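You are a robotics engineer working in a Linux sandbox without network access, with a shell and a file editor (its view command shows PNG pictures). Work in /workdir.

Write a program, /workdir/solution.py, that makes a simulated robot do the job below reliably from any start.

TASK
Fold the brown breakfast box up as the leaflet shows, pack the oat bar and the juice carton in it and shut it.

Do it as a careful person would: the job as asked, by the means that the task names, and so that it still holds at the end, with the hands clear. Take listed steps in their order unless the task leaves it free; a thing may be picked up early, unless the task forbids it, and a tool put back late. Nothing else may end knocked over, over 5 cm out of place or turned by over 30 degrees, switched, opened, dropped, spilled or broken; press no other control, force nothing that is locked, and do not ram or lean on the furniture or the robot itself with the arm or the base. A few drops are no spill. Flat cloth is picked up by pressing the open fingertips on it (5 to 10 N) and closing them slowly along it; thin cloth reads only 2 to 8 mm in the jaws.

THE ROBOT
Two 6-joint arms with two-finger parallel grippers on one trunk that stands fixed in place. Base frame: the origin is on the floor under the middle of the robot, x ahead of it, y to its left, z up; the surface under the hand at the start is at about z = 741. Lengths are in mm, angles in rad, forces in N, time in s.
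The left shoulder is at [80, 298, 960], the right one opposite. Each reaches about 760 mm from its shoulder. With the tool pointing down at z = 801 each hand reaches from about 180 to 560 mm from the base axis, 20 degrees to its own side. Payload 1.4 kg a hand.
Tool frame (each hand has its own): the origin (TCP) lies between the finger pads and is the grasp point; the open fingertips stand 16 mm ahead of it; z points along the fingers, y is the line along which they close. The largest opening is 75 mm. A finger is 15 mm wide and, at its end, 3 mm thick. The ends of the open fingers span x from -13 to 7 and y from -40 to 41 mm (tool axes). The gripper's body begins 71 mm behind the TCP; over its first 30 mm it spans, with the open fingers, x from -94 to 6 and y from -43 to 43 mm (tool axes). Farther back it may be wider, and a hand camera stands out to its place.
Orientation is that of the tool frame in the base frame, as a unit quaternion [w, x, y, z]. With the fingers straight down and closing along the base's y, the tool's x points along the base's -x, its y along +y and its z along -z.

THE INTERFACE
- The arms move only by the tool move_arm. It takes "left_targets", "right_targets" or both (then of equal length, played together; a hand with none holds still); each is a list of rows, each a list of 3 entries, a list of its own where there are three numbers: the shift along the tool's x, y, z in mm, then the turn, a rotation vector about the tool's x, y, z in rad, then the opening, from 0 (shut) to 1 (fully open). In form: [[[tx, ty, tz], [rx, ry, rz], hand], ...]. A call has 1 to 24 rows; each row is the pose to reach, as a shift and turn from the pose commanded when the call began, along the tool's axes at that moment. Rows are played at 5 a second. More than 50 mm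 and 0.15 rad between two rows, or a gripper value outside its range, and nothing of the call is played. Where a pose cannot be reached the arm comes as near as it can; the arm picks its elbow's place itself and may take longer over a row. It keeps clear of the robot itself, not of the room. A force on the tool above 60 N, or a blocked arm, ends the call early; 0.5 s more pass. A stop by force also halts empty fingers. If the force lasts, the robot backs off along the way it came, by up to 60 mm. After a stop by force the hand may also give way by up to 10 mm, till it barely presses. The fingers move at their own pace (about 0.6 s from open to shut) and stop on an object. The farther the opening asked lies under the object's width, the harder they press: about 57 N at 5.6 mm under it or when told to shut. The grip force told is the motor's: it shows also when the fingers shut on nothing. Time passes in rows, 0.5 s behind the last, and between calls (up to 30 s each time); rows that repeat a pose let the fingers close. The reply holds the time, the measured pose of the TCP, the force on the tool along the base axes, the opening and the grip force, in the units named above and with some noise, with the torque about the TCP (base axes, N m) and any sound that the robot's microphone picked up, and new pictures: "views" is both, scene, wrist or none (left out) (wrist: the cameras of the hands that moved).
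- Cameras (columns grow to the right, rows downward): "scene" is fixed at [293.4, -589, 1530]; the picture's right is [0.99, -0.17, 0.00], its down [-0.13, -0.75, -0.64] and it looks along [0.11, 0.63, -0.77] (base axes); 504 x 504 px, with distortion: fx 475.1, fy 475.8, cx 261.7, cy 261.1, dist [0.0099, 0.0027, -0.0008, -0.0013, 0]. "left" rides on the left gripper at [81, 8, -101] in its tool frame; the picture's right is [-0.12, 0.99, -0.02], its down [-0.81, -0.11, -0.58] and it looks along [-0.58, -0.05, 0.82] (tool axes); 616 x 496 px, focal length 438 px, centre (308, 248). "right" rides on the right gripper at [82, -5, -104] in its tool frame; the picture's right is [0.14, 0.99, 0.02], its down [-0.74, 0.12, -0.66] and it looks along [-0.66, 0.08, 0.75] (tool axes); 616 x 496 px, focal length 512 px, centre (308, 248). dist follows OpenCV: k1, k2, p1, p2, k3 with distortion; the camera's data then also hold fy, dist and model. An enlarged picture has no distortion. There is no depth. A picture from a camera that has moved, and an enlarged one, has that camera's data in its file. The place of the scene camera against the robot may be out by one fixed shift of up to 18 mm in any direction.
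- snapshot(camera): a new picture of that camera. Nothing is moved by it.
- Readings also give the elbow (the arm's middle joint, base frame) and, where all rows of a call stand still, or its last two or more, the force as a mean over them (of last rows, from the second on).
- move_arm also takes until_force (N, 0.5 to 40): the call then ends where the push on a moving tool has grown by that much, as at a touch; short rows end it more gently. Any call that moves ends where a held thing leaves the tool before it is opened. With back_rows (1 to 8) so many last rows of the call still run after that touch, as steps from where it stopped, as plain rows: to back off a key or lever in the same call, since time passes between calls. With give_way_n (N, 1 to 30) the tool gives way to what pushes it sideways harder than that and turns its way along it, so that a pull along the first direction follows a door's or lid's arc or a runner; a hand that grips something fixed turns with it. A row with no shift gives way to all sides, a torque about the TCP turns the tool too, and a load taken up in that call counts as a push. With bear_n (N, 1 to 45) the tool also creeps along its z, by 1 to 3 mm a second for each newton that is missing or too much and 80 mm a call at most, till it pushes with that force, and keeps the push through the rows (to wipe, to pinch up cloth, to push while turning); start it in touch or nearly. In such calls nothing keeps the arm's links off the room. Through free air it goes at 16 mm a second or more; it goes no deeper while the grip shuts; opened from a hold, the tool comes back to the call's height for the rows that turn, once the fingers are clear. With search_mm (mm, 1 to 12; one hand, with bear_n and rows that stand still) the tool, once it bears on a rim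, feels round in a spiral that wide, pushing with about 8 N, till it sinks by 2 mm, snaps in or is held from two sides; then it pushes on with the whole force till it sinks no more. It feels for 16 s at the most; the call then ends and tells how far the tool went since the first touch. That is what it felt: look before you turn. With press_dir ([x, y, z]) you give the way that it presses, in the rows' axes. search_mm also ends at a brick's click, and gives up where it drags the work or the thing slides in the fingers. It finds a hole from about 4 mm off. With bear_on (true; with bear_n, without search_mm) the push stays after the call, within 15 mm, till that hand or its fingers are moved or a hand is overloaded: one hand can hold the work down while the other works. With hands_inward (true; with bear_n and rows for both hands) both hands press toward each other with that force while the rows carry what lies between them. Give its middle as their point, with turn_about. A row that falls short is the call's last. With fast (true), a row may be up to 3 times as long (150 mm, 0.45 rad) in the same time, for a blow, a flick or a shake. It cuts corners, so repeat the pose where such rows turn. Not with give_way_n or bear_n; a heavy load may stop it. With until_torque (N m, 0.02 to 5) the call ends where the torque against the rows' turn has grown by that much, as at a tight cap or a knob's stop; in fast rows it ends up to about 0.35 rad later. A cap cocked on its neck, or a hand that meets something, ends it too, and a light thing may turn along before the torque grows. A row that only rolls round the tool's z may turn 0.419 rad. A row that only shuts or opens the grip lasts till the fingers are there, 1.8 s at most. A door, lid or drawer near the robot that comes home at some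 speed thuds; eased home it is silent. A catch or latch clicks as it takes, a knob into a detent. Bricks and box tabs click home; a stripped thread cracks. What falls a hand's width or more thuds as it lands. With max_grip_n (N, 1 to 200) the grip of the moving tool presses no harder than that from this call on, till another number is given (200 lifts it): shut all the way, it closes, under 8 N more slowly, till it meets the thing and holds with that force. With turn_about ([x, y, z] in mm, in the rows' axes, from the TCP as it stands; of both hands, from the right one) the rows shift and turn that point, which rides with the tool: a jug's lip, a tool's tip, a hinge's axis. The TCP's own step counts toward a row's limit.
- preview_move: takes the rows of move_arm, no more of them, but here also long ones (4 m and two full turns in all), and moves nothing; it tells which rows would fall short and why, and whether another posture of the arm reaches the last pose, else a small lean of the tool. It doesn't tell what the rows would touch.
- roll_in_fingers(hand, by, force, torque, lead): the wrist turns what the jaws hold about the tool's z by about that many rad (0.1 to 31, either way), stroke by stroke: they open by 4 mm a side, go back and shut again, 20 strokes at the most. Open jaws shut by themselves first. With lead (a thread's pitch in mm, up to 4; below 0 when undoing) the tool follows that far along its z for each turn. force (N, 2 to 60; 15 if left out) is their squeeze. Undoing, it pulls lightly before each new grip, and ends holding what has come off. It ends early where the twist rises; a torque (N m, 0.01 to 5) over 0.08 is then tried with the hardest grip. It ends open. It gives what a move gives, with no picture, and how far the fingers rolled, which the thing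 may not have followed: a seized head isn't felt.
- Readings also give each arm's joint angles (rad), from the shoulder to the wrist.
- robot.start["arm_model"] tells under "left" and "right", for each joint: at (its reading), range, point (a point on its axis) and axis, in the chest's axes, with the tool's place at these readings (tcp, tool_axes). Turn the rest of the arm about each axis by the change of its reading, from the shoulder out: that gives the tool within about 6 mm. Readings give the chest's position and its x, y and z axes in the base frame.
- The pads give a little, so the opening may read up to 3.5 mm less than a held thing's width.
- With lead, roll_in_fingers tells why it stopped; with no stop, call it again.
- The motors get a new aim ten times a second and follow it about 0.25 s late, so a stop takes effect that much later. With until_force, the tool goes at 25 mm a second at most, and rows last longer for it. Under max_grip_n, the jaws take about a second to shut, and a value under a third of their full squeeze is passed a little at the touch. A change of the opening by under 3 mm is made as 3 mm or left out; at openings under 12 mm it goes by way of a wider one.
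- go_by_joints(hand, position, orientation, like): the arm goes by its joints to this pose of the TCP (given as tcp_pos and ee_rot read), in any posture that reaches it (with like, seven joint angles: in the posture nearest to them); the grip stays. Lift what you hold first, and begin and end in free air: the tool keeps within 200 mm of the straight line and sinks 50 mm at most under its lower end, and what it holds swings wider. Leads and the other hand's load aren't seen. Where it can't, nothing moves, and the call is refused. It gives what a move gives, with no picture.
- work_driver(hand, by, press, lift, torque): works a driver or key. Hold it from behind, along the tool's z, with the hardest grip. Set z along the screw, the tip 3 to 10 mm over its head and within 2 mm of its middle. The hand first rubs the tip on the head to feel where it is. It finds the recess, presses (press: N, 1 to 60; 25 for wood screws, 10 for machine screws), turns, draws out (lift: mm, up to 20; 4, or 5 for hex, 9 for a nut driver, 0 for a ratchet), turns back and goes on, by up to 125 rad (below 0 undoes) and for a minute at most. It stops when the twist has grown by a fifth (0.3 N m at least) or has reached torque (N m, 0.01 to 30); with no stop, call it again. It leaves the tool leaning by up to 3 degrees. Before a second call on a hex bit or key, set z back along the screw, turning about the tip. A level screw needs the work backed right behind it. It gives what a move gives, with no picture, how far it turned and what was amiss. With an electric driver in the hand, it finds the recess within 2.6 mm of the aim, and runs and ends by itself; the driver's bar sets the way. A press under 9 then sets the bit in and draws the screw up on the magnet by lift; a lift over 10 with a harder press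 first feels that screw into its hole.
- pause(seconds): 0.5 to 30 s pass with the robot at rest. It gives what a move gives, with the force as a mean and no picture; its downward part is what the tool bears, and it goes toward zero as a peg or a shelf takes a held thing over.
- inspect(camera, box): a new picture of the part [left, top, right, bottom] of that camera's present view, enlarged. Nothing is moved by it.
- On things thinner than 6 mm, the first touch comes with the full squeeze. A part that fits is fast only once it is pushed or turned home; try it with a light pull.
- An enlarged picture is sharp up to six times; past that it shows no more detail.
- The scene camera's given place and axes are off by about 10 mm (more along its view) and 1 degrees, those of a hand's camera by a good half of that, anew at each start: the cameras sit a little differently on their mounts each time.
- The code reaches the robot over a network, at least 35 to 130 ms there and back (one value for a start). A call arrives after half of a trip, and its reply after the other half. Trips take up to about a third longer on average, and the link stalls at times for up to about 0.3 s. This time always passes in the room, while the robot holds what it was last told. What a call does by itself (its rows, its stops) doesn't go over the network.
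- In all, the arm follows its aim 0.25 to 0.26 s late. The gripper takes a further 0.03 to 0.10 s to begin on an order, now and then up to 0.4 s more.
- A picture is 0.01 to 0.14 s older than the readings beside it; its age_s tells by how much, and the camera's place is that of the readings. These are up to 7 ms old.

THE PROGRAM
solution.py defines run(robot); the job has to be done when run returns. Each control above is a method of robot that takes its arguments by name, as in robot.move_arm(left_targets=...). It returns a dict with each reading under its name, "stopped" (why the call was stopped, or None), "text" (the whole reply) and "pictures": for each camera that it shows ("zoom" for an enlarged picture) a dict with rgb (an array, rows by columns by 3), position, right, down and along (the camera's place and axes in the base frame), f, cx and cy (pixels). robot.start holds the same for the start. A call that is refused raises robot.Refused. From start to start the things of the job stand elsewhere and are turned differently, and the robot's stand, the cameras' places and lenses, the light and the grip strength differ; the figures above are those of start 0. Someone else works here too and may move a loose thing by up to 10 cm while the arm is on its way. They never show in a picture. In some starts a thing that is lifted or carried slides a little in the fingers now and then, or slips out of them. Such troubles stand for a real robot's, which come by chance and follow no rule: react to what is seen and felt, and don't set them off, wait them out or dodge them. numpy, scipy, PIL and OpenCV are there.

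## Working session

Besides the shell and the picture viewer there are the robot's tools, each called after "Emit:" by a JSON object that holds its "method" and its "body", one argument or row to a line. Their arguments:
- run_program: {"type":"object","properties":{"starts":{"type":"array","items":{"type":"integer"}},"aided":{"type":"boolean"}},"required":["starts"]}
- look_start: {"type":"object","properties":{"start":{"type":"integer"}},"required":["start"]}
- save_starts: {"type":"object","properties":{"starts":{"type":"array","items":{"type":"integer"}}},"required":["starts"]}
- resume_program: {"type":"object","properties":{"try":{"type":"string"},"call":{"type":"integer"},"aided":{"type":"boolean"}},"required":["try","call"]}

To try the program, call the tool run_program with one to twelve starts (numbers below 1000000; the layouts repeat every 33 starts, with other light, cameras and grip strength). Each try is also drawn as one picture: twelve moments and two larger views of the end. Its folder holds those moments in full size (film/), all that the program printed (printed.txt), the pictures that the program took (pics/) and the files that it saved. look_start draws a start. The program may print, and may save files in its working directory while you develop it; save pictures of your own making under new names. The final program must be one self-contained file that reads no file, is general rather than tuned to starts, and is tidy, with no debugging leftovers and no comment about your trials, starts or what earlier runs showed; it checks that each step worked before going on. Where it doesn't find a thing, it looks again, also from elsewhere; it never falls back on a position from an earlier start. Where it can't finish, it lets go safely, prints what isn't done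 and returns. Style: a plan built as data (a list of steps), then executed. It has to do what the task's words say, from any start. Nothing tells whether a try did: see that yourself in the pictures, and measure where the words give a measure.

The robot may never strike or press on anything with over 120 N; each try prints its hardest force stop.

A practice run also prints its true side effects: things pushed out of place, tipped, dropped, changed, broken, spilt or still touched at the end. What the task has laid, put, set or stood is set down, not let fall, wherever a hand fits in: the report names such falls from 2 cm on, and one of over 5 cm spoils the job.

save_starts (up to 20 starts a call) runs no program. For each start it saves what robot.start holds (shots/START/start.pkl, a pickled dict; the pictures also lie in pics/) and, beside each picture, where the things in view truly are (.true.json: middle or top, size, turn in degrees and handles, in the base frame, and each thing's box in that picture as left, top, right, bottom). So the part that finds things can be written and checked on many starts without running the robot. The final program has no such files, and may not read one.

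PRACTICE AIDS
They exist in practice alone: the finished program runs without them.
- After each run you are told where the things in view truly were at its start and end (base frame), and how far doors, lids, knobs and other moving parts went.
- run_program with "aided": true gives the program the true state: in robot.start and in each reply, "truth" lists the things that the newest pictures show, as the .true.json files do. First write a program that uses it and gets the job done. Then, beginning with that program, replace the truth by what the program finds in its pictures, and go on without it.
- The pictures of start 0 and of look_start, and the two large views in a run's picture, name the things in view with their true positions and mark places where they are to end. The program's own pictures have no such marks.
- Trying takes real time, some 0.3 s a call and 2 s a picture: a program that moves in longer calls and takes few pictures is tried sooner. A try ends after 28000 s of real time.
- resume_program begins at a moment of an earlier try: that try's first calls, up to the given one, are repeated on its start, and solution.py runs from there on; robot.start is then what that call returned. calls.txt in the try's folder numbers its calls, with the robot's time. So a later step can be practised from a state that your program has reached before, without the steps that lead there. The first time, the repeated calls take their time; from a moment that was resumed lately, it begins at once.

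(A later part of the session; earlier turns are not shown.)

```bash
cd /workdir && cat src/c_arm.py
```

```text
# ---------------------------------------------------------------------------------- the arms

FULL = 75.
TIP = shift(0.5, 0, 14)
TOOL = shift(-44, 0, -166.3) @ DOWN
LOWEST = np.array([-2.583, -1.536, .035, -1.536, .035, -2.059])
HIGHEST = np.array([3.019, 2.059, 3.054, 1.536, 3.107, 2.059])
STIFFNESS = np.array([80, 80, 80, 10, 10, 10.])               # N m per rad
FRICTION = np.array([6, 7.6, 6.8, 20, 19, 20]) / 1e3          # rad that a moving joint trails
LOAD_FRICTION = np.array([0, 2.15, 2.15, 10, 12, 0]) / 1e3    # the same, per N m of load
FLEX = np.array([1, 1.2, 0, 6, 6, 6]) / 1e3                   # rad per N m that the motor doesn't read
PLAY = np.array([2.8, 2.8, 2.8, 6.5, 6.5, 6.5]) / 1e3         # rad of backlash to either side
MASSES = [(1, (0, 0, 132), 1.5), (2, (122, 0, 50), 1.), (3, (0, 0, -50), .5), (4, (0, 0, -35), .4),
          (5, (0, 0, -75), .7)]
SLACK = .15
TRUNK = Block(shift(58, 0, 830), np.array([100, 360, 45]))

# Balls that cover an arm: link, x, y, z, radius, and which way the ball moves as the jaws open.
BALLS = np.array(
    [(1, 0, 0, z, 44, 0) for z in (130, 200, 264)]
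    + [(2, x, 0, 60, r, 0) for x, r in ((30, 36), (80, 35), (125, 35), (165, 35), (205, 42), (248, 48))]
    + [(3, 44, 0, -36, 37, 0), (3, 71, 0, -76, 38, 0), (4, 5, 0, 0, 37, 0)]
    + [(6, -43, 0, -145, 33, 0), (6, -44, 0, -110, 32, 0)]
    + [(6, x, y, -86, 15, 0) for x in (-82, -45, -8) for y in (-30, 30)]
    + [(6, x, 0, z, r, 0) for x, z, r in ((25, -108, 9), (45, -110, 8), (65, -114, 8), (90, -118, 17))]
    + [(6, x, y * jaw, z, r, jaw) for jaw in (-1, 1) for x, y, z, r in
       ((0, 1, 9, 5), (-3, 2, -5, 6), (-10, 4, -22, 10), (-3, 10, -52, 12), (-40, 8, -50, 12), (-82, 12, -65, 10))],
    float)


class Arm:
    """Kinematics of one arm, its calibration, and what it was last told."""

    def __init__(self, side, reply):
        self.side, self.name = side, NAMES[side]
        self.shoulder = np.array([60, -300 * side, 960.])
        self.joints = [(shift(*self.shoulder), 2, side, 0), (shift(20), 1, 1, 0), (shift(z=264), 1, 1, np.pi / 2),
                       (shift(245, 0, 60), 1, 1, np.pi / 2), (shift(z=-74), 0, -side, np.pi / 2),
                       (np.eye(4), 2, -side, 0)]
        self.set_errors(np.zeros(23))
        self.friction, self.sag = np.ones(6), np.zeros(6)
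        self.read(reply)
        self.command, self.wanted = self.q.copy(), self.q.copy()
        self.motion, self.trim, self.wrench = np.zeros(6), np.zeros(6), np.zeros(6)
        self.goal, self.opening = self.tip(), FULL
        self.in_step = False

    def set_errors(self, errors):
        """Takes the errors of the shoulder's place, the camera's mount, the joints' zeros, flex and play."""
        self.errors = errors
        self.base = shift(*errors[3:6]) @ about(self.shoulder, turn((errors[:3] + (0, -16, 0)) / 1e3))
        self.mount = shift(*errors[9:12]) @ turn(errors[6:9] / 1e3)
        self.zeros = errors[12:18] / 1e3
        self.flex = FLEX + np.r_[0, errors[[18, 19, 20, 20, 20]]] / 1e3
        self.play = PLAY + np.repeat(errors[21:], 3) / 1e3

    def read(self, reply):
        pose = shift(*reply[f"{self.name}_tcp_pos"])
        pose[:3, :3] = Rotation.from_quat(np.roll(reply[f"{self.name}_ee_rot"], -1)).as_matrix()
        q = self.inverse(pose)
        self.q = np.delete(reply[f"{self.name}_joint angles"], 2) if q is None else q
        self.width = reply[f"{self.name}_opening"]

    def frames(self, q):
        """The poses of the six links and the tool, for one set of joint angles or many."""
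        pose, frames = np.eye(4), []
        for (offset, axis, sign, zero), angle in zip(self.joints, np.transpose(q)):
            pose = pose @ offset @ spin(axis, sign * (angle - zero))
            frames.append(pose)
        return np.stack(frames + [pose @ TOOL], -3)

    def tool(self, q):
        return self.frames(q)[-1]

    def inverse(self, tool):
        wrist = tool @ inv(TOOL)
        x, y, z = wrist[:3, 3] - self.shoulder
        bearing = np.arctan2(y, x)
        rest = spin(2, -bearing) @ wrist
        pitch, roll = np.arctan2(rest[0, 2], rest[2, 2]), np.arctan2(rest[1, 0], rest[1, 1])
        out, up = np.hypot(x, y) - 20 + 74 * np.sin(pitch), z + 74 * np.cos(pitch)
        upper, fore = 264, np.hypot(245, 60)
        bend = (out ** 2 + up ** 2 - upper ** 2 - fore ** 2) / (2 * upper * fore)
        if abs(bend) > 1:
            return None
        lift = np.arctan2(out, up) - np.arctan2(fore * np.sqrt(1 - bend ** 2), upper + fore * bend)
        elbow = np.arccos(bend) + np.arctan2(60, 245)
        return np.array([self.side * bearing, lift, elbow, pitch + np.pi - lift - elbow,
                         np.pi / 2 + self.side * np.arcsin(np.clip(rest[1, 2], -1, 1)), -self.side * roll])

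    def statics(self, q):
        """The torques of gravity on the joints, and the Jacobian (m, rad) of the fingertips."""
        frames = self.frames(q)
        axes = np.array([sign * frame[:3, axis] for (_, axis, sign, _), frame in zip(self.joints, frames)])
        origins, gravity = frames[:6, :3, 3], np.zeros(6)
        for link, centre, mass in MASSES:
            lever = apply(frames[link], centre) - origins
            gravity[:link + 1] += (9.81e-3 * mass * (lever[:, 0] * axes[:, 1] - lever[:, 1] * axes[:, 0]))[:link + 1]
        return gravity, np.hstack([np.cross(axes, (frames[6] @ TIP)[:3, 3] - origins) / 1e3, axes]).T

    def true_joints(self, q, motion=0, wrench=np.zeros(6)):
        gravity, jacobian = self.statics(q)
        load = gravity - jacobian.T @ wrench
        return q + self.zeros + self.flex * load + self.play * np.clip(load / .25 - motion, -1, 1)

    def tip(self):
        """Where the middle between the fingertips truly is."""
        return self.base @ self.tool(self.true_joints(self.q, self.motion, self.wrench)) @ TIP

    def solve(self, tip, slack=0.):
        """The joint readings that put the fingertips at a pose, or None if it is out of reach.

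        A wrist joint at its end may leave the hand's turn short by `slack` rad.
        """
        exact = self.inverse(inv(self.base) @ tip @ inv(TIP))
        if exact is None:
            return None
        exact = 2 * exact - self.true_joints(exact)
        q = exact.clip(LOWEST + .07, HIGHEST - .07)
        if (abs(q - exact) > np.repeat((0, slack), 3)).any():
            return None
        for _ in range(2 * int((q != exact).any())):
            lack = ((self.tool(exact) - self.tool(q)) @ TIP)[:3, 3]
            q[:3] += np.linalg.solve(self.statics(q)[1][:3, :3], lack / 1e3)
        return q

    def order(self, q, wrench):
        """The command that brings the soft joints to q while the hand exerts a wrench."""
        self.motion = np.clip(self.motion + (q - self.wanted) / .002, -1, 1)
        self.wanted, self.wrench = q, wrench
        gravity, jacobian = self.statics(q)
        torque = jacobian.T @ wrench
        lead = self.motion * self.friction * (FRICTION + LOAD_FRICTION * abs(gravity - torque))
        lead += self.true_joints(q) - self.true_joints(q, self.motion, wrench)
        return np.clip(q + lead + (torque - self.sag * gravity) / STIFFNESS + self.trim, LOWEST + .04, HIGHEST - .04)

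    def learn_lag(self, views):
        """Learns each joint's friction and sag from how far it lagged its command in some views."""
        lags = np.array([view.command - view.q for view in views])
        gravity = np.array([self.statics(view.q)[0] for view in views])
        rubs = np.array([view.motion for view in views]) * (FRICTION + LOAD_FRICTION * abs(gravity))
        for joint, noise in enumerate(FRICTION / 3):
            causes = np.c_[rubs[:, joint], -gravity[:, joint] / STIFFNESS[joint]] / noise
            rows, values = np.vstack([causes, np.diag([3, 25])]), np.r_[lags[:, joint] / noise, 3, 0]
            self.friction[joint], self.sag[joint] = np.linalg.lstsq(rows, values, rcond=None)[0]

    def balls(self, q, opening):
        local = np.c_[BALLS[:, 1:4], np.ones(len(BALLS))]
        local[:, 1] += BALLS[:, 5] * opening / 2
        frames = self.base @ self.frames(q + self.zeros)
        return np.einsum("...kij,kj->...ki", frames[..., BALLS[:, 0].astype(int), :3, :], local)


class Router:
    """Finds a way through free air for one arm, by its joints."""

    def __init__(self, arm, other, blocks, opening):
        self.arm, self.opening = arm, opening
        self.other = other.balls(other.q, other.opening)
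        self.to_block = inv(np.array([block.pose for block in [TRUNK] + blocks]))[:, :3]
        self.half = np.array([block.half for block in [TRUNK] + blocks])

    def gaps(self, q):
        """For each posture, the gap to each block and to the other arm."""
        balls, radii = self.arm.balls(q, self.opening), BALLS[:, 4]
        local = np.einsum("bij,nkj->nkbi", self.to_block[..., :3], balls[:, 6:]) + self.to_block[..., 3]
        blocks = (norm(np.maximum(abs(local) - self.half, 0), axis=-1) - radii[6:, None]).min(1)
        other = (norm(balls[:, :, None] - self.other, axis=-1) - radii[:, None] - radii).min((1, 2))
        return np.c_[blocks, other]

    def length(self, start, end):
        return norm(self.arm.balls(start, 0) - self.arm.balls(end, 0), axis=-1).max(-1)

    def route(self, start, end):
        """The postures to pass, ending with `end`. Near its ends the way may be as tight as they are."""
        ends = np.array([start, end])
        at_ends = self.gaps(ends) - 2

        def free(first, second, margin):
            q = np.linspace(first, second, int(self.length(first, second) / 14) + 3)
            allowed = [gap + .25 * self.length(q, posture)[:, None] for posture, gap in zip(ends, at_ends)]
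            return (self.gaps(q) >= np.minimum(np.minimum(*allowed), margin)).all()

        if free(start, end, 22):
            return [end]
        random = np.random.default_rng(0)
        detours = [(out, -up, fold * up, 0, 0, 0) for out in (.25, 0, -.25, -.5) for up in (.05, .3, .6) for fold in (0, 1)]
        detours += list(random.normal(size=(30, 6)) * random.uniform(.1, .45, (30, 1)))
        vias = (np.linspace(start, end, 5)[:, None] + detours).reshape(-1, 6)
        vias = vias.clip(LOWEST + (1, .9, .45, .5, .25, .15), HIGHEST - (1, .3, .4, .1, .25, .15))
        vias = vias[self.gaps(vias).min(1) > 22]
        vias = vias[np.argsort(self.length(vias, start) + self.length(vias, end))]
        for margin in (22, 10):
            after, before = [], []
            for via in vias:
                from_start, to_end = free(start, via, margin), free(via, end, margin)
                if from_start and to_end:
                    return [via, end]
                after += [via] * int(from_start)
                before += [via] * int(to_end)
            for first, second in itertools.product(after[:45:3], before[:45:3]):
                if free(first, second, margin):
                    return [first, second, end]
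        raise Trouble(f"the {self.arm.name} arm finds no free way")


# A waypoint: the fingertips' pose, the opening, and the force and moment (N m) to exert there.
# A pose or an opening that is left out stays as it is.
At = namedtuple("At", "pose opening force moment", defaults=(None, None, (0, 0, 0), (0, 0, 0)))


class Rig:
    """Moves the arms along true poses, making up for their soft joints."""

    def __init__(self, robot):
        self.robot = robot
        self.arms = {side: Arm(side, robot.start) for side in NAMES}
        self.clicks = 0

    def call(self, control, **arguments):
        try:
            reply = getattr(self.robot, control)(**arguments)
        except self.robot.Refused as refusal:
            raise Trouble(f"{control} was refused: {refusal}") from refusal
        if "left_tcp_pos" in reply:
            for arm in self.arms.values():
                arm.read(reply)
        self.clicks += sum(line.count("click") for line in reply["text"].splitlines() if line.startswith("heard"))
        return reply

    def play(self, rows, **options):
        """Sends {arm: [(joint command, opening), ...]} to the robot."""
        for first in range(0, max(map(len, rows.values())), 24):
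            targets = {}
            for arm, steps in rows.items():
                start = inv(arm.tool(arm.command))
                moves = [(start @ arm.tool(q), opening) for q, opening in steps[first:first + 24]]
                targets[f"{arm.name}_targets"] = [[move[:3, 3].tolist(), rotvec(move).tolist(), opening / FULL]
                                                  for move, opening in moves]
            reply = self.call("move_arm", **targets, **options)
            for arm, steps in rows.items():
                arm.command = steps[first:first + 24][-1][0]
            if reply["stopped"] or "out of reach" in reply["text"]:
                for arm in rows:
                    arm.command, arm.wanted, arm.goal = arm.q.copy(), arm.q.copy(), arm.tip()
                    arm.wrench, arm.in_step = np.zeros(6), False
                raise Trouble(f"a move was stopped: {reply['stopped'] or 'out of reach'}")

    @staticmethod
    def extend(rows, commands):
        """Adds one command for each arm to the rows, in as many rows as the robot needs for it."""
        last = {arm: rows[arm][-1][0] if rows[arm] else arm.command for arm in rows}
        steps = np.array([apart(arm.tool(last[arm]), arm.tool(commands[arm])) for arm in rows])
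        count = int((steps / (46, 8)).max()) + 1
        for arm in rows:
            rows[arm] += [(q, arm.opening) for q in np.linspace(last[arm], commands[arm], count + 1)[1:]]

    def move(self, paths, frame, speed=150, dwell=0, **options):
        """Takes arms together along straight lines through their waypoints, given in a frame."""
        rows = {arm: [] for arm in paths}
        for index in range(max(map(len, paths.values()))):
            legs, seconds = {}, 0
            for arm, path in paths.items():
                point = path[min(index, len(path) - 1)]
                point = point if isinstance(point, At) else At(point)
                goal = arm.goal if point.pose is None else frame @ point.pose
                wrench = np.r_[frame[:3, :3] @ point.force, frame[:3, :3] @ point.moment]
                arm.opening = arm.opening if point.opening is None else float(point.opening)
                legs[arm] = arm.goal, goal, arm.wrench, wrench
                distance, angle = apart(arm.goal, goal)
                seconds = max(seconds, distance / speed, angle / 35, norm((wrench - arm.wrench)[:3]) / 20)
            for share in np.linspace(0, 1, max(1, int(np.ceil(5 * seconds - .01))) + 1)[1:]:
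                commands = {}
                for arm, (start, goal, before, after) in legs.items():
                    arm.goal = blend(start, goal, share)
                    q = arm.solve(arm.goal, SLACK)
                    if q is None:
                        raise Trouble(f"the {arm.name} arm cannot reach {arm.goal[:3, 3].round()}")
                    commands[arm] = arm.order(q, before + share * (after - before))
                self.extend(rows, commands)
        self.play({arm: steps + steps[-1:] * dwell for arm, steps in rows.items()}, **options)

    def resume_step(self, arm):
        """Gives an arm in free air an absolute command, so that the relative ones add up again."""
        tool = arm.tool(arm.command)
        self.call("go_by_joints", hand=arm.name, position=tool[:3, 3].tolist(),
                  orientation=np.roll(Rotation.from_matrix(tool[:3, :3]).as_quat(), 1).tolist(),
                  like=np.insert(arm.command, 2, 0).tolist())
        arm.in_step = True

    def travel(self, arm, tip, blocks, opening=None):
        """Takes an arm through free air to a pose, round the blocks and the other arm."""
        end = arm.solve(tip, SLACK)
        if end is None:
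            raise Trouble(f"the {arm.name} arm cannot reach {tip[:3, 3].round()}")
        opening = arm.opening if opening is None else float(opening)
        router = Router(arm, self.arms[-arm.side], blocks, max(opening, arm.opening))
        route = router.route(arm.wanted, end)
        if not arm.in_step:
            self.resume_step(arm)
        rows, arm.opening, arm.goal, arm.trim = {arm: []}, opening, tip, np.zeros(6)
        for via in route:
            start = arm.wanted
            count = int(max(router.length(start, via) / 26, norm(via - start) / .1)) + 3
            for share in (1 - cos(np.linspace(0, 180, count)[1:])) / 2:
                self.extend(rows, {arm: arm.order(start + share * (via - start), np.zeros(6))})
        self.play({arm: rows[arm] + rows[arm][-1:]})

    def settle(self, arm):
        """Works off what a hand still lacks of its goal."""
        for _ in range(2):
            error = arm.true_joints(arm.wanted) - arm.true_joints(arm.q, arm.motion, arm.wrench)
            if apart(arm.tip(), arm.goal)[0] < .8:
                return
            off = abs(error) > np.array([1, 1, 1, 2, 2, 6]) * 1.2e-3
            onward = np.sign(error) * arm.motion > .9
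            arm.motion = np.where(off, np.sign(error), arm.motion)
            fresh = np.where(onward, arm.command + error, arm.order(arm.wanted, arm.wrench))
            rows = {arm: []}
            self.extend(rows, {arm: np.where(off, fresh, arm.command)})
            self.play({arm: rows[arm] + rows[arm][-1:]})
```

```bash
cd /workdir && sed -n 215,479p w/lab.py
```

```text
    F={}
    for k,(par,o,d,_) in PANELS.items():
        if par is None:F[k]=np.eye(4);continue
        o=np.r_[o,0.];c=o*d+[0,0,1.5];R=rv(np.cross(o,[0,0,1])*np.radians(ang.get(k,0)));F[k]=F[par]@pose(c-R@c,R)
    return F
def polydist(P,Q):
    Q=np.array(Q,float);E=np.roll(Q,-1,0)-Q;D=P[:,None]-Q;t=((D*E).sum(-1)/(E*E).sum(-1)).clip(0,1);d=np.linalg.norm(D-t[...,None]*E,axis=-1).min(1)
    c=((D[...,1]<0)!=(D[...,1]<E[:,1]))&(D[...,0]<E[:,0]*D[...,1]/np.where(E[:,1]==0,1,E[:,1]));return np.where(c.sum(1)%2,0,d)
FING=np.array([(x,t/2,14-s,t/2) for s in(1.5,4,7,10,14,18,23,28,34,41,49,58,68,78) for t in[np.interp(s,[0,15,35,65],[3,5.5,12,23])] for w in[np.interp(s,[0,15,35,80],[11,15,27,90])] for x in np.linspace(6-t/2,6-w+t/2,4)])
BODY=np.array([(x,y,-82,11) for x in np.linspace(-83,-5,6) for y in np.linspace(-32,32,5)])
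def gaps(b,h,q,op):
    a=b.a[h];I=inv(b.B);T=I@a.tip(q)@inv(TIP);S=np.vstack([FING*[1,s,1,1]+[0,s*op/2,0,0] for s in(1,-1)]+[BODY])
    P=np.vstack([S[:,:3]@T[:3,:3].T+T[:3,3],balls(h,q,op)[:-12]@I[:3,:3].T+I[:3,3]]);r=np.r_[S[:,3],SPH[:-12,4]]
    nm=[f'f{14-z:.0f}' for z in FING[:,2]]*2+['body']*len(BODY)+['cam' if s[0]==6 and s[1]>20 else f'L{s[0]:.0f}' for s in SPH[:-12]]
    d=P[:,2]-r;out={'table':(d.min(),nm[d.argmin()])}
    for k,F in folded(b.ang).items():
        Q=(P-F[:3,3])@F[:3,:3];d=np.hypot(polydist(Q[:,:2],PANELS[k][3]),Q[:,2]-1.5)-1.5-r;out[k]=(d.min(),nm[d.argmin()])
    return out
_play2=Lab.play
def play2(s,rows,**kw):
    if isinstance(s.r,Dry):
        for h in rows:
            R=[(s.a[h].cmd,rows[h][0][1])]+rows[h];R=[(p[0]+(q[0]-p[0])*t,q[1]) for p,q in zip(R,R[1:]) for t in(.33,.67,1)]
            G=[gaps(s,h,*w) for w in R];o=[]
            for k in G[0]:
                i=np.argmin([g[k][0] for g in G]);d,n=G[i][k]
                if d<10:o.append(f'{k}:{d:.0f}{n}@{(i+1)/len(G):.1f}')
            if o:print('  gap',s.n+1,h[0],*o)
    _play2(s,rows,**kw)
Lab.play=play2
def expect(b,**k):
    if isinstance(b.r,Dry):b.ang.update(k)
Lab.expect=expect;Lab.ang={}
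_dinit=Dry.__init__
def dinit(s,*a):
    _dinit(s,*a);KP[:]=1e9;F0[:]=1e-9;F1[:]=0
Dry.__init__=dinit

def chk(b,h):
    if isinstance(b.r,Dry):print('  END',end='');b.go(**{h[0].upper():(None,)});print(end='\r')
def back_push(b,A0,A1,wait=25):
    P=b.P
    def pt(A,X=None,d=4):
        R=Rz(np.interp(A,[20,90],[-10,0]))@ori(np.interp(A,[90,135],[-90,-125]),0,np.interp(A,[20,40,110,140],[70,76,72,60]))
        r=np.interp(A,[20,90,115,138],[150,135,125,90]);X=X or np.interp(A,[90,130],[82,76])
        return P([X,66.5+r*cos(A)+d*sin(A),r*sin(A)-d*cos(A)],R)
    b.expect(bw=A0,rbe=22)
    b.go(R=[P([230,90,90],-90,-20,55),(pt(A0,200,20),0),pt(A0,180,35),pt(A0,130,35)],pr=0);b.look(cam='right')
    b.expect(bw=A0+25);b.go(R=[pt(A0+10,115,28),pt(A0+25,98,18)]);b.look(cam='right')
    S=np.linspace(A0+25,A1,3)
    for a,c in zip(S,S[1:]):
        b.expect(bw=c);b.go(R=[pt(A) for A in np.linspace(a,c,5)[1:]]);b.look(cam='right')
    b.r.pause(seconds=wait);b.look(cam='right')
    E=62
    b.go(R=[pt(A) for A in np.linspace(A1,E,7)[1:]]+[pt(E,100,35),pt(E,210,35)],pr=0,v=80);b.look(cam='right',upd=1);b.expect(bw=78,rbe=10)
def front_push(b,A1,F,wait,X=-25,first=0):
    P=b.P
    pt=lambda A,r=56,d=3:P([X,-66.5-r*cos(A)-d*sin(A),1.5+r*sin(A)-d*cos(A)],180,270,np.interp(A,[40,140],[25,5]))
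    W=lambda A,F=None:(pt(A),0,(F or np.interp(A,[50,90,140],[0,3,4.5]))*np.array([0,sin(A),cos(A)]))
    if first:
        b.go(L=[P([-180,-90,130],-120,180,15),(P([X,-130,100],180,270,15),0),P([X,-130,22],180,270,22)],pr=0)
        b.go(L=[P([X,-112,28],180,270,25)]+[W(A) for A in(60,75,90)],v=80)
    b.go(L=[W(A) for A in(90,100,110,120,130)]+[W(A1,F)],v=60);b.look(cam='left')
    for w in wait:b.r.pause(seconds=w)
    if wait:b.look(cam='left')
    b.go(L=[W(130),W(115)]+[pt(A) for A in(100,85,70,60)],v=50,pr=0);b.look(cam='left',upd=1)
def mori(sx,az,ld,lean):return ori(az,ld,lean) if sx>0 else ori(180-az,180-ld,lean)
def ear_pose(b,sx,sy,W,E,d=47,h=20,off=4):
    p=(folded({'bw':W,'fw':W})['bw' if sy>0 else 'fw']@[sx*(105+d*cos(E)+off*sin(E)),sy*(66.5+h),1.5+d*sin(E)-off*cos(E),1])[:3]
    K=np.array([[-115,-14,54],[-115,-8,49],[-130,-30,47],[-135,-60,42]] if sy>0 else [[-150,-75,22],[-135,-37,42],[-130,-20,42],[-130,-10,42]])
    return b.P(p,mori(sx,*[np.interp(E,[0,45,100,145],k) for k in K.T]))
def ear_sweep(b,sx,sy,W,E0,E1=145,wait=10):
    h='right' if sx>0 else 'left';go=lambda W,**kw:b.go(**{h[0].upper():W},**kw);pt=lambda E,*a:ear_pose(b,sx,sy,W,E,*a)
    go([(pt(E0,100,70),0),pt(E0-20,95,30),pt(E0-30)] if sy>0 else [(pt(0,80,100),0),pt(E0-35,55,100),pt(E0-35,55)],pr=0)
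    go([pt(E) for E in np.linspace(E0-10,90,5)],v=80,pr=0);b.look(cam=h)
    go([pt(E) for E in np.linspace(90,E1,4)[1:]],v=60);b.r.pause(seconds=wait);b.look(cam=h)
    go([pt(E) for E in np.linspace(E1,55,6)[1:]],v=60,pr=0);T=pt(55);go(pose(b.B[:3,:3]@[45*sx,0,65],np.eye(3))@T,pr=0);b.look(cam=h,upd=1)

def side_roll(b,sx,I0=15,Y=-8,fin=True):
    h='right' if sx>0 else 'left';k=h[0];go=lambda W,**kw:b.go(**{k.upper():W},**kw)
    def F(p,lean,op,f=(0,0,0)):
        R=Ry(sx*lean)@Rx(15)@ori(-90);return (finger(b,p,R,-np.sign(R[0,1]*sx),op),op,np.array(f,float))
    def W(o,i,lean,op,f=0,r=46):
        M=folded({k+'ow':o,k+'wt':min(i/2,90),k+'iw':i-min(i/2,90)})[k+'iw'];return F((M@[sx*(184.1+r),Y,-1.5,1])[:3],lean,op,M[:3,2]*f)
    ex=lambda o,i:(b.expect(**{k+'ow':o,k+'wt':i/2,k+'iw':i/2}),chk(b,h),b.look(cam=h))
    go([F([sx*275,Y,40],50,0),F([sx*268,Y,6],52,0),F([sx*238,Y,6],52,0)],v=80,pr=0)
    go([W(5,25,55,0),W(20,35,58,0,.5),W(40,30,58,0,1)],v=60);ex(40,30)
    go([W(60,20,55,0,1),W(78,12,52,0,1),W(90,10,50,0,1.5)],v=80);ex(90,10)
    go([W(90,30,45,10,2),W(90,50,38,30,2.5),W(90,70,32,55,2.5),W(90,90,26,68,2.5)],v=60);ex(90,90)
    go([W(90,105,18,62,2.5),W(90,120,8,56,2.5),W(90,135,0,48,2.5)],v=40);ex(90,135)
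    if fin:
        go([F([sx*(110-o),Y,z],0,o) for o,z in((40,35),(32,32),(24,30),(16,30),(8,30),(0,30))],hold=3);ex(90,180)
def carry(b,to,W=92):
    pt=lambda r:b.P([-35,-66.5-r*cos(W),1.5+r*sin(W)],180,270,90-W)
    b.go(L=[(pt(110),40),pt(45)],pr=0);b.go(L=(None,0),hold=3,pr=0)
    b.B=pose([*to[:2],b.B[2,3]],Rz(to[2]));b.go(L=pt(45),v=40,w=.2);b.settle('left');b.go(L=[(None,30),(None,30),pt(110)],pr=0);b.look(cam='left',upd=1)
def side_fn(b,sx,Y=0,back=30):
    h='right' if sx>0 else 'left';k=h[0]
    def F(p,lean,op,f=(0,0,0)):
        R=Ry(sx*lean)@Rx(back)@ori(-90);return (finger(b,[sx*p[0],Y,p[-1]],R,-np.sign(R[0,1]*sx),op),op,np.array([sx*f[0],0,f[-1]],float))
    def W(o,i,lean,op,f=0,r=46):
        M=folded({'row':o,'rwt':i/2,'riw':i/2})['riw'];return F((M@[184.1+r,0,-1.5,1])[:3],lean,op,M[:3,2]*f)
    return h,(lambda W,**kw:b.go(**{k.upper():W},**kw)),F,W,(lambda o,i:(b.expect(**{k+'ow':o,k+'wt':i/2,k+'iw':i/2}),chk(b,h),b.look(cam=h)))
def side_up(b,sx):
    h,go,F,W,ex=side_fn(b,sx);op=50
    go([F([255,40],10,op),F([255,15],10,op)],pr=0);go(F([255,6],10,op),v=30,pr=0)
    go([F([254,0],10,op,[0,-1.5]),F([250,0],10,op,[-5,-2.5]),F([250,0],10,op,[-5,-1]),F([250,0],10,op,[-5,0]),F([250,0],10,op,[-5,1])],v=30,pr=0)
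    go([F([248,15],10,op,[-5,0]),F([243,30],12,op,[-4.5,-.5]),F([236,45],20,op,[-4,-.5]),F([218,62],35,op,[-3,0]),W(38,30,50,op,1)],v=60);ex(38,30)
    go([W(60,20,50,op,1),W(78,12,50,op,1),W(90,10,50,op,1.5)],v=80);ex(90,10)
def ear_grip(sx,sy,W,E,beta,cam=1,d=16,r=30,out=0):
    a=np.array([sx,0,0.]);t=np.array([0,sy,0.]);u=cos(beta)*a+sin(beta)*t;x=cam*(cos(beta)*t-sin(beta)*a)
    w='b' if sy>0 else 'f';e='rl'[sx<0]+w+'e'
    return folded({w+'w':W,e:E})[e]@pose(a*(105+d)+t*(66.5+r)+[0,0,1.5]+u*out,np.array([x,np.cross(-u,x),-u]).T)
def zoomat(b,h,p,half=60):
    c=b.r.snapshot(camera=h)['pictures'][h];d=(b.B@np.r_[p,1])[:3]-c['position'];z=d@c['along'];u=d@c['right']/z*c['f']+308;v=d@c['down']/z*c['f']+248
    u=np.clip(u,half,616-half);v=np.clip(v,half,496-half)
    r=b.r.inspect(camera=h,box=[int(u-half),int(v-half),int(u+half),int(v+half)]);b.add(r,cv2.resize(r['pictures']['zoom']['rgb'][::-1,::-1],(504,504)))
def angs(b,h,*names):
    r=b.r.snapshot(camera=h);print('     ',{k:t.get('now') for t in r['truth'] for k in[''.join(w[0] for w in t['name'][20:].split())] if k in names})
def side_wall(b,sx,G,fhold=6):
    """G: holder tip pose in box frame"""
    o='L' if sx>0 else 'R';k='r' if sx>0 else 'l'
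    h,go,F,W,ex=side_fn(b,sx,15,38);z=lambda:angs(b,h,k+'ow',k+'wt',k+'iw','bw','fw') if not isinstance(b.r,Dry) else 0
    tilt=lambda a:b.B@pose([-108*sx,0,0],Ry(-a*sx))@pose([108*sx,0,0],np.eye(3))@G
    F0=side_fn(b,sx,0,25)[2]
    b.go(**{o:(tilt(7),0),k.upper():[F0([275,60],45,0),F0([268,10],52,0)]});b.look(cam=h)
    go(F0([232,10],52,0),v=60);b.go(**{o:(tilt(-1),0,[0,0,-fhold]),k.upper():F0([225,30],55,0)},v=60)
    go([W(20,35,58,0,.5),W(40,30,58,0,1),W(60,20,55,0,1),W(78,12,52,0,1),W(90,10,50,0,1.5)],v=80);ex(90,10)
    go([W(90,30,42,0,1.5),W(90,50,30,20,1.5),W(90,70,15,50,2),W(90,90,10,75,2),W(90,105,8,70,2),W(90,120,4,64,2),W(90,135,0,58,2),F([68,26],0,54,[0,-2])],v=60);z();b.expect(**{k+'wt':90,k+'iw':90})
    go([F([108-o/2-c,zz],0,o) for o,zz,c in((42,26,18),(32,26,13),(22,27,8),(14,28,5))],hold=1)
    go(F([104,28],0,0),hold=3);z();go((None,14),hold=1)
    F=side_fn(b,sx,24,46)[2]
    go([F([97.5,32],0,14),F([97.5,21],0,14),(None,14,[0,0,-15])],v=25);z()
    go((None,0,[0,0,-15]),hold=3,max_grip_n=200)
    go((None,0,[0,0,-15]),hold=3,max_grip_n=4)
    go((None,18,[0,0,-20]),hold=3,max_grip_n=200);z()
    go([(None,24),F([93,110],0,24)]);b.look(cam=h,upd=1)
def wall_hold(b,sx,to=None):
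    k='R' if sx>0 else 'L';G=pose([105*sx,-25,45],Rx(40)@ori(-90))
    b.go(**{k:[(b.B@G@pose([0,0,-70],np.eye(3)),30),b.B@G]},pr=0);b.go(**{k:(None,0)},hold=3,pr=0)
    if to:b.B=pose([*to[:2],b.B[2,3]],Rz(to[2]))
    b.go(**{k:(b.B@G,0,[0,0,-6])},v=40,w=.2)
def release(b,sx,op=30):
    h='right' if sx>0 else 'left';b.go(**{h[0].upper():[(None,0),(None,op),(None,op),b.a[h].goal@pose([0,0,-70],np.eye(3))]},pr=0)
def wing(b,sx,Yl=69,z=150,lam=60):
    h='right' if sx>0 else 'left';go=lambda W,**kw:b.go(**{h[0].upper():W},**kw);R=mori(sx,0,0,lam)
    def F(w,d,off,op):return (finger(b,[sx*(96.8+d*cos(w)+off*sin(w)),Yl-d*sin(w)+off*cos(w),z],R,-np.sign(R[1,1]),op),op)
    ex=lambda w:(b.expect(**{h[0]+'lw':w}),chk(b,h),b.look(cam=h))
    go([(b.P([sx*200,-20,z],mori(sx,-50,-30,45)),0),F(0,90,20,0),F(0,45,20,0)],pr=0);ex(0)
    go([F(15,45,5,0),F(40,45,4,0),F(65,45,3,0),F(80,45,2,30),F(90,45,1.5,65)],v=60);ex(90)
    go([F(110,44,1.5,54),F(130,42,1.5,38),F(150,38,1.5,23),F(165,35,1.5,13)],v=40,hold=3);ex(165)
    go([F(150,38,1.5,23),F(130,42,1.5,40),F(110,44,1.5,56),F(85,45,1.5,65),F(85,45,50,65)],v=40,pr=0);ex(88)
def flap_fold(b,sx,A=95,W=88.7,lean=70):
    h='right' if sx>0 else 'left';go=lambda W,**kw:b.go(**{h[0].upper():W},**kw)
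    G=inv(folded({'bw':90})['tf'])@pose([sx*62,66.5,238],mori(sx,0,0,lean));M=lambda f,o=0:b.B@folded({'bw':W,'tf':f})['tf']@G@pose([0,0,-o],np.eye(3))
    go([(M(0,80),40),M(0)],pr=0);go((None,0),hold=3);b.look(cam=h)
    go([M(f) for f in np.linspace(0,A,7)[1:]]);b.expect(tf=A);chk(b,h);b.look(cam=h)
    go([M(f) for f in np.linspace(A,A/2,4)[1:]]+[(None,25),(None,25),M(A/2,70)],pr=0);b.expect(tf=A/2);b.look(cam=h)
def wing_grip(sx,L,w,beta=45,d=45,s=82,out=0):
    a=np.array([sx,0,0.]);t=np.array([0,1,0.]);u=cos(beta)*t+sin(beta)*a;x=cos(beta)*a-sin(beta)*t;k='rl'[sx<0]+'lw'
    return folded({'bw':89,'l':L,k:w})[k]@pose(a*(96.8+d)+t*(135.8+s)+[0,0,1.5]+u*out,np.array([x,np.cross(-u,x),-u]).T)
def flap_fold(b,sx,A=75,W=88.7,lean=55,X=35):
    h='right' if sx>0 else 'left';go=lambda W,**kw:b.go(**{h[0].upper():W},**kw);D=[0,0,-7]
    G=inv(folded({'bw':90})['tf'])@pose([sx*X,66.5,240],mori(sx,0,0,lean));M=lambda f,o=0:b.B@folded({'bw':W,'tf':f})['tf']@G@pose([0,0,-o],np.eye(3))
    go([(b.P([170*sx,40,240],mori(sx,-25,-15,55)),50),M(0,70),M(0)],pr=0);go((None,0),hold=3);b.look(cam=h)
    go([(M(f),0,D) for f in np.linspace(0,A,7)]);b.expect(tf=A);chk(b,h);b.look(cam=h)
    go([(M(f),0,D) for f in np.linspace(A,A/2,4)[1:]]+[(None,0),(None,25),(None,25),M(A/2,70)],pr=0);b.expect(tf=A*.42);b.look(cam=h,upd=1)
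def wings(b,to,L1=45,beta=45):
    M=lambda W:{k:[(b.B@wing_grip(sx,*w[:2],beta,out=w[2]),*w[3:]) for w in W] for k,sx in(('L',-1),('R',1))}
    b.go(**M([(0,0,80,50),(0,0,0,50)]));b.look(cam='left');b.go(**M([(0,0,0,0)]),hold=3)
    b.go(**M([(0,w,0,0) for w in(15,30,45)]),pr=0);b.B=pose([*to[:2],b.B[2,3]],Rz(to[2]));b.expect(llw=45,rlw=45)
    b.go(**M([(0,w,0,0) for w in(45,60,75,90,100)]),v=60);b.expect(llw=100,rlw=100);chk(b,'left');b.look(cam='left');b.look((0,0,100),110)
    b.go(**M([(L,100,0,0,[0,0,-2]) for L in np.linspace(0,L1,5)[1:]]),v=60);b.expect(l=L1);chk(b,'left');b.look(cam='right');b.look((0,0,100),110)
    b.go(**M([(L1,90,0,0),(L1,90,0,20),(L1,90,0,20),(L1,90,35,20)]),v=60);b.look(cam='right',upd=1)
def wings(b,to,beta=36):
    M=lambda W:{k:[(b.B@wing_grip(sx,*w[:2],beta,out=w[2]),*w[3:]) for w in W] for k,sx in(('L',-1),('R',1))}
    b.go(**M([(0,0,80,50),(0,0,0,50)]),pr=0);b.go(**M([(0,0,0,0)]),hold=3)
    b.go(**M([(0,w,0,0) for w in(15,30,45)]),pr=0);b.B=pose([*to[:2],b.B[2,3]],Rz(to[2]));b.expect(llw=45,rlw=45)
    b.go(**M([(0,w,0,0) for w in(45,60,75,90,98)]),v=60,pr=0)
    b.go(**M([(0,80,0,0),(0,65,0,0),(0,52,0,0),(0,52,0,25),(0,52,0,25),(0,52,70,25)]),v=80,pr=0);b.look(cam='right',upd=1);b.expect(llw=50,rlw=50)
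def wings_in(b,L1=66,W=104):
    def pt(sx,L,w,off=3,d=35,s=98):
        k='rl'[sx<0]+'lw';return b.P((folded({'bw':89,'l':L,k:w})[k]@[sx*(96.8+d),135.8+s,1.5-off,1])[:3],Ry(sx*50)@Rx(20)@ori(-90))
    M=lambda W,f=(0,0,0):{k:[(pt(sx,*w),0,np.array(f)*[sx,1,1]) for w in W] for k,sx in(('L',-1),('R',1))}
    b.go(**M([(0,50,40,90),(0,50,25)]),pr=0);b.look(cam='right')
    b.go(**M([(0,50),(0,65),(0,80),(0,92),(0,W)],(-2,0,0)),v=50);b.expect(llw=W,rlw=W);chk(b,'right');b.look(cam='right')
    b.go(**M([(L,W) for L in np.linspace(0,L1,7)[1:]],(-3,0,-1)),v=60);b.expect(l=L1);chk(b,'right');b.r.pause(seconds=8);b.look(cam='right');b.look((0,0,100),110)
    b.go(**M([(L1-3,W,30),(L1-10,W,70)]),v=60,pr=0);b.look(cam='right',upd=1);b.expect(l=35,llw=88,rlw=88)
def flap_in(b,L0=35,f0=36):
    def W(L,f,lean,F=0,off=4,r=44):
        M=folded({'bw':89,'l':L,'tf':f})['tf'];p=(M@[-10,265.3+r,1.5-off,1])[:3];u=np.array([-20,66.5,35])-p
        return (b.P(p,Rx(lean)@ori(-90)),50,F*u/np.linalg.norm(u))
    S=lambda y,z:(b.P([-25-(z-50)*1.3,y,z],180,180,45),0)
    b.go(L=[b.P([-170,80,150],-170,182,45),S(95,130),S(90,50),S(78,50)],R=[b.P([160,-60,250],Rx(20)@ori(-90)),W(L0,f0,20,0,50),W(L0,f0,20,0,20)],pr=0);b.look(cam='right')
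    b.go(R=[W(L0,f0,20),W(45,f0+5,25,1),W(52,55,35,2),W(54,70,45,3),W(54,85,55,3.5)],v=50);b.expect(l=54,tf=85);chk(b,'right');b.look(cam='right')
    b.go(R=[W(54,100,62,4),W(54,116,68,4.5)],L=(None,0,[0,-3,0]),v=50);b.expect(l=54,tf=116);chk(b,'right');b.look(cam='right')
    b.go(R=[W(62,116,68,4.5),W(69,114,68,4.5)],v=40);b.expect(l=69,tf=114);chk(b,'right');b.look(cam='right');b.look((0,0,100),110)
    b.go(R=[W(69,104,68,0),W(62,104,58,0,25)],L=[S(78,50),S(95,50),S(95,150),b.P([-190,50,150],-150,190,45)],v=80,pr=0);b.look(cam='right',upd=1);b.expect(l=70,tf=103)
def lid_press(b,F=15):
    W=lambda L,F=0,off=3:(b.P((folded({'bw':89,'l':L})['l']@[0,250,1.5-off,1])[:3],Rx(15)@ori(-90)),60,[0,0,-F])
    b.go(R=[b.P([10,-80,160],Rx(35)@ori(-90)),W(65,0,30),W(70)],pr=0);b.go(R=[W(80,2),W(90,4)],v=40);b.look(cam='right')
    b.go(R=W(90,F),hold=2);b.r.pause(seconds=5);b.look(cam='right');b.go(R=[W(90),W(90,0,80)],pr=0);b.r.pause(seconds=10);b.look(cam='right');b.look((0,0,100),110)
def wings(b,to,L1=37,beta=45):
    G=lambda sx,*w:(b.B@wing_grip(sx,*w[:2],beta,46,80,out=w[2]),*w[3:]);M=lambda W:{k:[G(sx,*w) for w in W] for k,sx in(('L',-1),('R',1))}
    b.go(**M([(0,0,80,50),(0,0,0,50)]),pr=0);b.go(**M([(0,0,0,0)]),hold=3)
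    b.go(**M([(0,w,0,0) for w in(15,30,45)]),pr=0);b.B=pose([*to[:2],b.B[2,3]],Rz(to[2]));b.expect(llw=45,rlw=45)
    b.go(**M([(0,w,0,0) for w in(45,60,75,90,96)]),v=60,pr=0);b.expect(llw=96,rlw=96);b.look(cam='left')
    b.go(**M([(L,96,0,0,[0,0,-2]) for L in np.linspace(0,L1,5)[1:]]+[(L1,90,0,0)]),v=60);b.expect(l=L1,llw=90,rlw=90);chk(b,'left');b.look(cam='right')
    b.go(R=[G(1,L1,88,0,20),G(1,L1,88,0,20),G(1,L1-5,86,40,20),G(1,15,60,60,20),G(1,0,50,80,20)],v=80,pr=0);b.look(cam='right',upd=0)
    def W(L,f,lean,F=0,off=4,r=44,X=0):
        M=folded({'bw':89,'l':L,'tf':f})['tf'];p=(M@[X,265.3+r,1.5-off,1])[:3];u=np.array([X,66.5,35])-p
        return (b.P(p,Rx(lean)@ori(-90)),50,F*u/np.linalg.norm(u))
    H=lambda off:(b.P((folded({'bw':89,'l':L1,'tf':34})['tf']@[50,300,-off,1])[:3],Ry(35)@Rx(20)@ori(-90)),0)
    b.go(R=[H(60),H(20),H(2)],v=80);b.look(cam='right')
    b.go(L=[G(-1,L1,88,0,20),G(-1,L1,88,0,20),G(-1,L1-5,86,40,20),G(-1,15,60,60,20),G(-1,10,20,60,20)],v=80,pr=0);b.look(cam='right',upd=1)
    S=lambda y,z:(b.P([-20-(z-52)*1.1,y+4,z],205,202,40),0)
    b.go(R=[W(46,34,22)]);b.expect(l=46);b.look(cam='right',upd=1)
    V=b.P([-150,90,100],205,205,48);b.go(L=[(V,0),S(96,56),S(84,52)],pr=0)
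    b.go(R=[W(50,42,25,1),W(53,55,35,2),W(54,70,45,3),W(54,85,55,3.5)],v=50);b.expect(l=54,tf=85);chk(b,'right');b.look(cam='right')
    b.go(R=[W(54,100,62,4),W(54,116,68,4.5)],L=(None,0,[0,-3,0]),v=50);b.expect(l=54,tf=116);chk(b,'right');b.look(cam='right')
    b.go(R=[W(62,116,68,4.5),W(69,114,68,4.5)],v=40);b.expect(l=69,tf=114);chk(b,'right');b.look(cam='right');b.look((0,0,100),110)
    b.go(R=[W(69,104,68,0),W(62,104,58,0,25)],L=[S(84,52),S(96,56),V,b.P([-190,20,150],-150,200,45)],v=80,pr=0);b.look(cam='right',upd=1);b.expect(l=70,tf=103)
def pack(b,h,c,yaw,size,grip,at,lean=20,yl=0):
    sx=1 if h=='right' else -1;go=lambda W,**kw:b.go(**{h[0].upper():W},**kw);z0=b.B[2,3];sh=np.degrees(np.arctan2(300*SIDE[h]-c[1],60-c[0]))
    az=max((yaw,yaw+180),key=lambda a:cos(a-sh));zt=max(6,size[2]/2-8)+yl*.45;back=(size[2]/2-zt)*sin(lean)/cos(lean)
    G=lambda z:pose([c[0]-back*cos(az),c[1]-back*sin(az),z0+z],Ry(-yl-(z-zt)*.15)@ori(az,az,lean));op=min(75,size[1]+24)
    go([(G(70),op),G(zt+25)],pr=0);b.look(cam=h);go(G(zt),v=50);b.settle(h);go((None,0),hold=6,max_grip_n=grip);print(b.last[h+'_grip_force']);go(G(40),v=60);b.look(cam=h)
    Q=lambda z,dx=0:b.P([at[0]-back*sx+dx*sx,at[1],z],Rx(yl*.5)@mori(sx,0,0,lean+max(z-40,0)*.2))
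    go([Q(100,170)@pose([0,25*sx,0],np.eye(3)),Q(100)]);b.look(cam=h);go([Q(40),Q(zt+3)],v=60);b.settle(h);b.look(cam=h);go((None,size[1]+9),hold=3,max_grip_n=200);go(Q(100),v=80);b.look(cam=h,upd=1)
def nudge(b,h,X,w):
    sx=1 if h=='right' else -1;go=lambda W,**kw:b.go(**{h[0].upper():W},**kw);Q=lambda y,z:b.P([X,y,z],mori(sx,0,0,20))
    go([(Q(-28,80),0),Q(-28,10)],v=80);go(Q(60-w-4,10),v=40);b.look(cam=h);go([Q(0,12),Q(0,110)],v=80);b.look(cam=h,upd=1)
def back_up(b,sx,to,A=66):
    h='right' if sx>0 else 'left';k=h[0].upper();o='left' if sx>0 else 'right';O=o[0].upper();go=lambda W,**kw:b.go(**{k:W},**kw);y=103;E=45
    R=ori(-90,90-90*sx,90-E)@Ry(22);side=np.sign(R[0,1]*sx);F=lambda p,op:(finger(b,p,R,side,op),op)
    pt=lambda r,a,d=1.5:[sx*(105+r*cos(a)+d*sin(a)),y,1.5+r*sin(a)-d*cos(a)]
    go([F([sx*185,y,35],36),F([sx*180,y,7],36),F([sx*148,y,7],36),F(pt(42,25),36),F(pt(38,E),30),F(pt(16,E),20),F(pt(16,E),12)],v=80,pr=0)
    T=pose(pt(16,E,0),R);go((b.B@T,0),hold=3,max_grip_n=200)
    e=h[0]+'be';ang=lambda a:{'bw':a,e:E};G=inv(folded(ang(0))[e])@T;M=lambda a:b.B@folded(ang(a))[e]@G
    up(b,o);b.go(**{O:b.P([-240*sx,-30,80],-90,0,0)},pr=0)
    go([M(a) for a in np.linspace(0,A,7)[1:]],pr=0)
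    b.B=pose([390,-25*sx,b.B[2,3]],Rz(-90+12*sx));go(M(A),v=60);b.expect(**ang(A));Bc=b.B.copy();b.look(cam=h,upd=1)
    W=b.ang.get('bw',A);H=lambda W,out=0:b.B@ear_grip(-sx,1,W,0,46,d=-13,r=33,out=out)
    b.go(**{O:[(H(W,95),40),H(W)]},pr=0);b.go(**{O:(None,0)},hold=3);b.look(cam=o)
    go([(None,25),(None,25),b.a[h].goal@pose([0,0,-70],np.eye(3))],v=80,pr=0)
    b.go(**{O:[(H(a),0) for a in np.linspace(W,94,4)],k:b.P([260*sx,0,120],mori(sx,-60,-20,35))});b.B=pose([*to[:2],b.B[2,3]],Rz(to[2]));b.go(**{O:H(94)},v=50);a=b.a[o];a.trim=a.des-a.q;b.go(**{O:[H(94),(None,0,[0,0,-1])]});b.expect(bw=92,**{e:20});b.look(cam=h,upd=1)
def front_up(b,sx,A=105):
    G=inv(b.B)@b.a['left' if sx>0 else 'right'].goal
    h='right' if sx>0 else 'left';k=h[0].upper();O='L' if sx>0 else 'R';go=lambda W,**kw:b.go(**{k:W},**kw)
    tilt=lambda a:b.B@pose([-108*sx,0,0],Ry(-a*sx))@pose([108*sx,0,0],np.eye(3))
    g=lambda W,E,out=0:ear_grip(sx,-1,W,E,42,d=22,r=36,out=out);sh=lambda x,z:pose([sx*x,0,z],np.eye(3))
    b.go(**{O:(tilt(8)@G,0),k:[(tilt(8)@sh(60,50)@g(0,40),50),tilt(8)@sh(50,-14)@g(0,40)]},pr=0);b.look(cam=h)
    go([tilt(8)@sh(8,-14)@g(0,40),(tilt(8)@sh(0,-6)@g(0,40),24)],v=50,pr=0);b.look(cam=h);go((tilt(8)@g(0,40),0),hold=3);b.look(cam=h)
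    b.go(**{O:(b.B@G,0,[0,0,-2]),k:(b.B@g(0,52),0)},v=60,pr=0);E=lambda W:np.interp(W,[0,40,80,A],[52,35,-10,-5])
    go([(b.B@g(W,E(W)),0,[0,0,-2]) for W in np.linspace(0,A,8)]);b.expect(fw=A,**{h[0]+'fe':-20});chk(b,h);b.look(cam=h)
    go([b.B@g(80,0),b.B@g(60,5),(None,25),(None,25),b.B@g(58,5,70)],v=80,pr=0);b.expect(fw=52,**{h[0]+'fe':0});b.look(cam=h,upd=1)
def front_press(b,sx,A1=160,F=20,X=-35):
    h='right' if sx>0 else 'left';k=h[0].upper();O='L' if sx>0 else 'R';go=lambda W,**kw:b.go(**{k:W},**kw);P=lambda p,l:b.P([X*sx,*p],Ry(12*sx)@mori(sx,0,-90,l))
    pt=lambda A,r=56,d=3:P([-66.5-r*cos(A)-d*sin(A),1.5+r*sin(A)-d*cos(A)],np.interp(A,[40,140],[25,12]))
    f=lambda A,F:(F or np.interp(A,[50,90,140],[0,3.5,6]))*np.array([0,sin(min(A,150)),cos(min(A,150))])
    W=lambda A,F=None:(pt(A),0,f(A,F));H=lambda A,F=None:(None,0,[0,-max(0,f(A,F)@[0,1,.4*(A>90)]-.5),-1])
    go([(P([-135,100],15),0),P([-130,25],22)],pr=0)
    S=[55,65,78,90,100,110,120,130,138];b.go(**{k:[W(A) for A in S],O:[H(A) for A in S]},v=60);b.look(cam=h)
    b.go(**{k:[W(142,10),W(150,F),W(A1,F)],O:[H(142,10),H(A1,F)]},v=40);b.look(cam=h);b.r.pause(seconds=15);b.look(cam=h);b.expect(fw=160);chk(b,h)
    b.go(**{k:[W(130),W(115)]+[pt(A) for A in(100,85,70,60)]+[P([-110,120],15)],O:[H(130),H(110),H(70),H(50)]},v=50,pr=0);b.look(cam=h,upd=1)
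```

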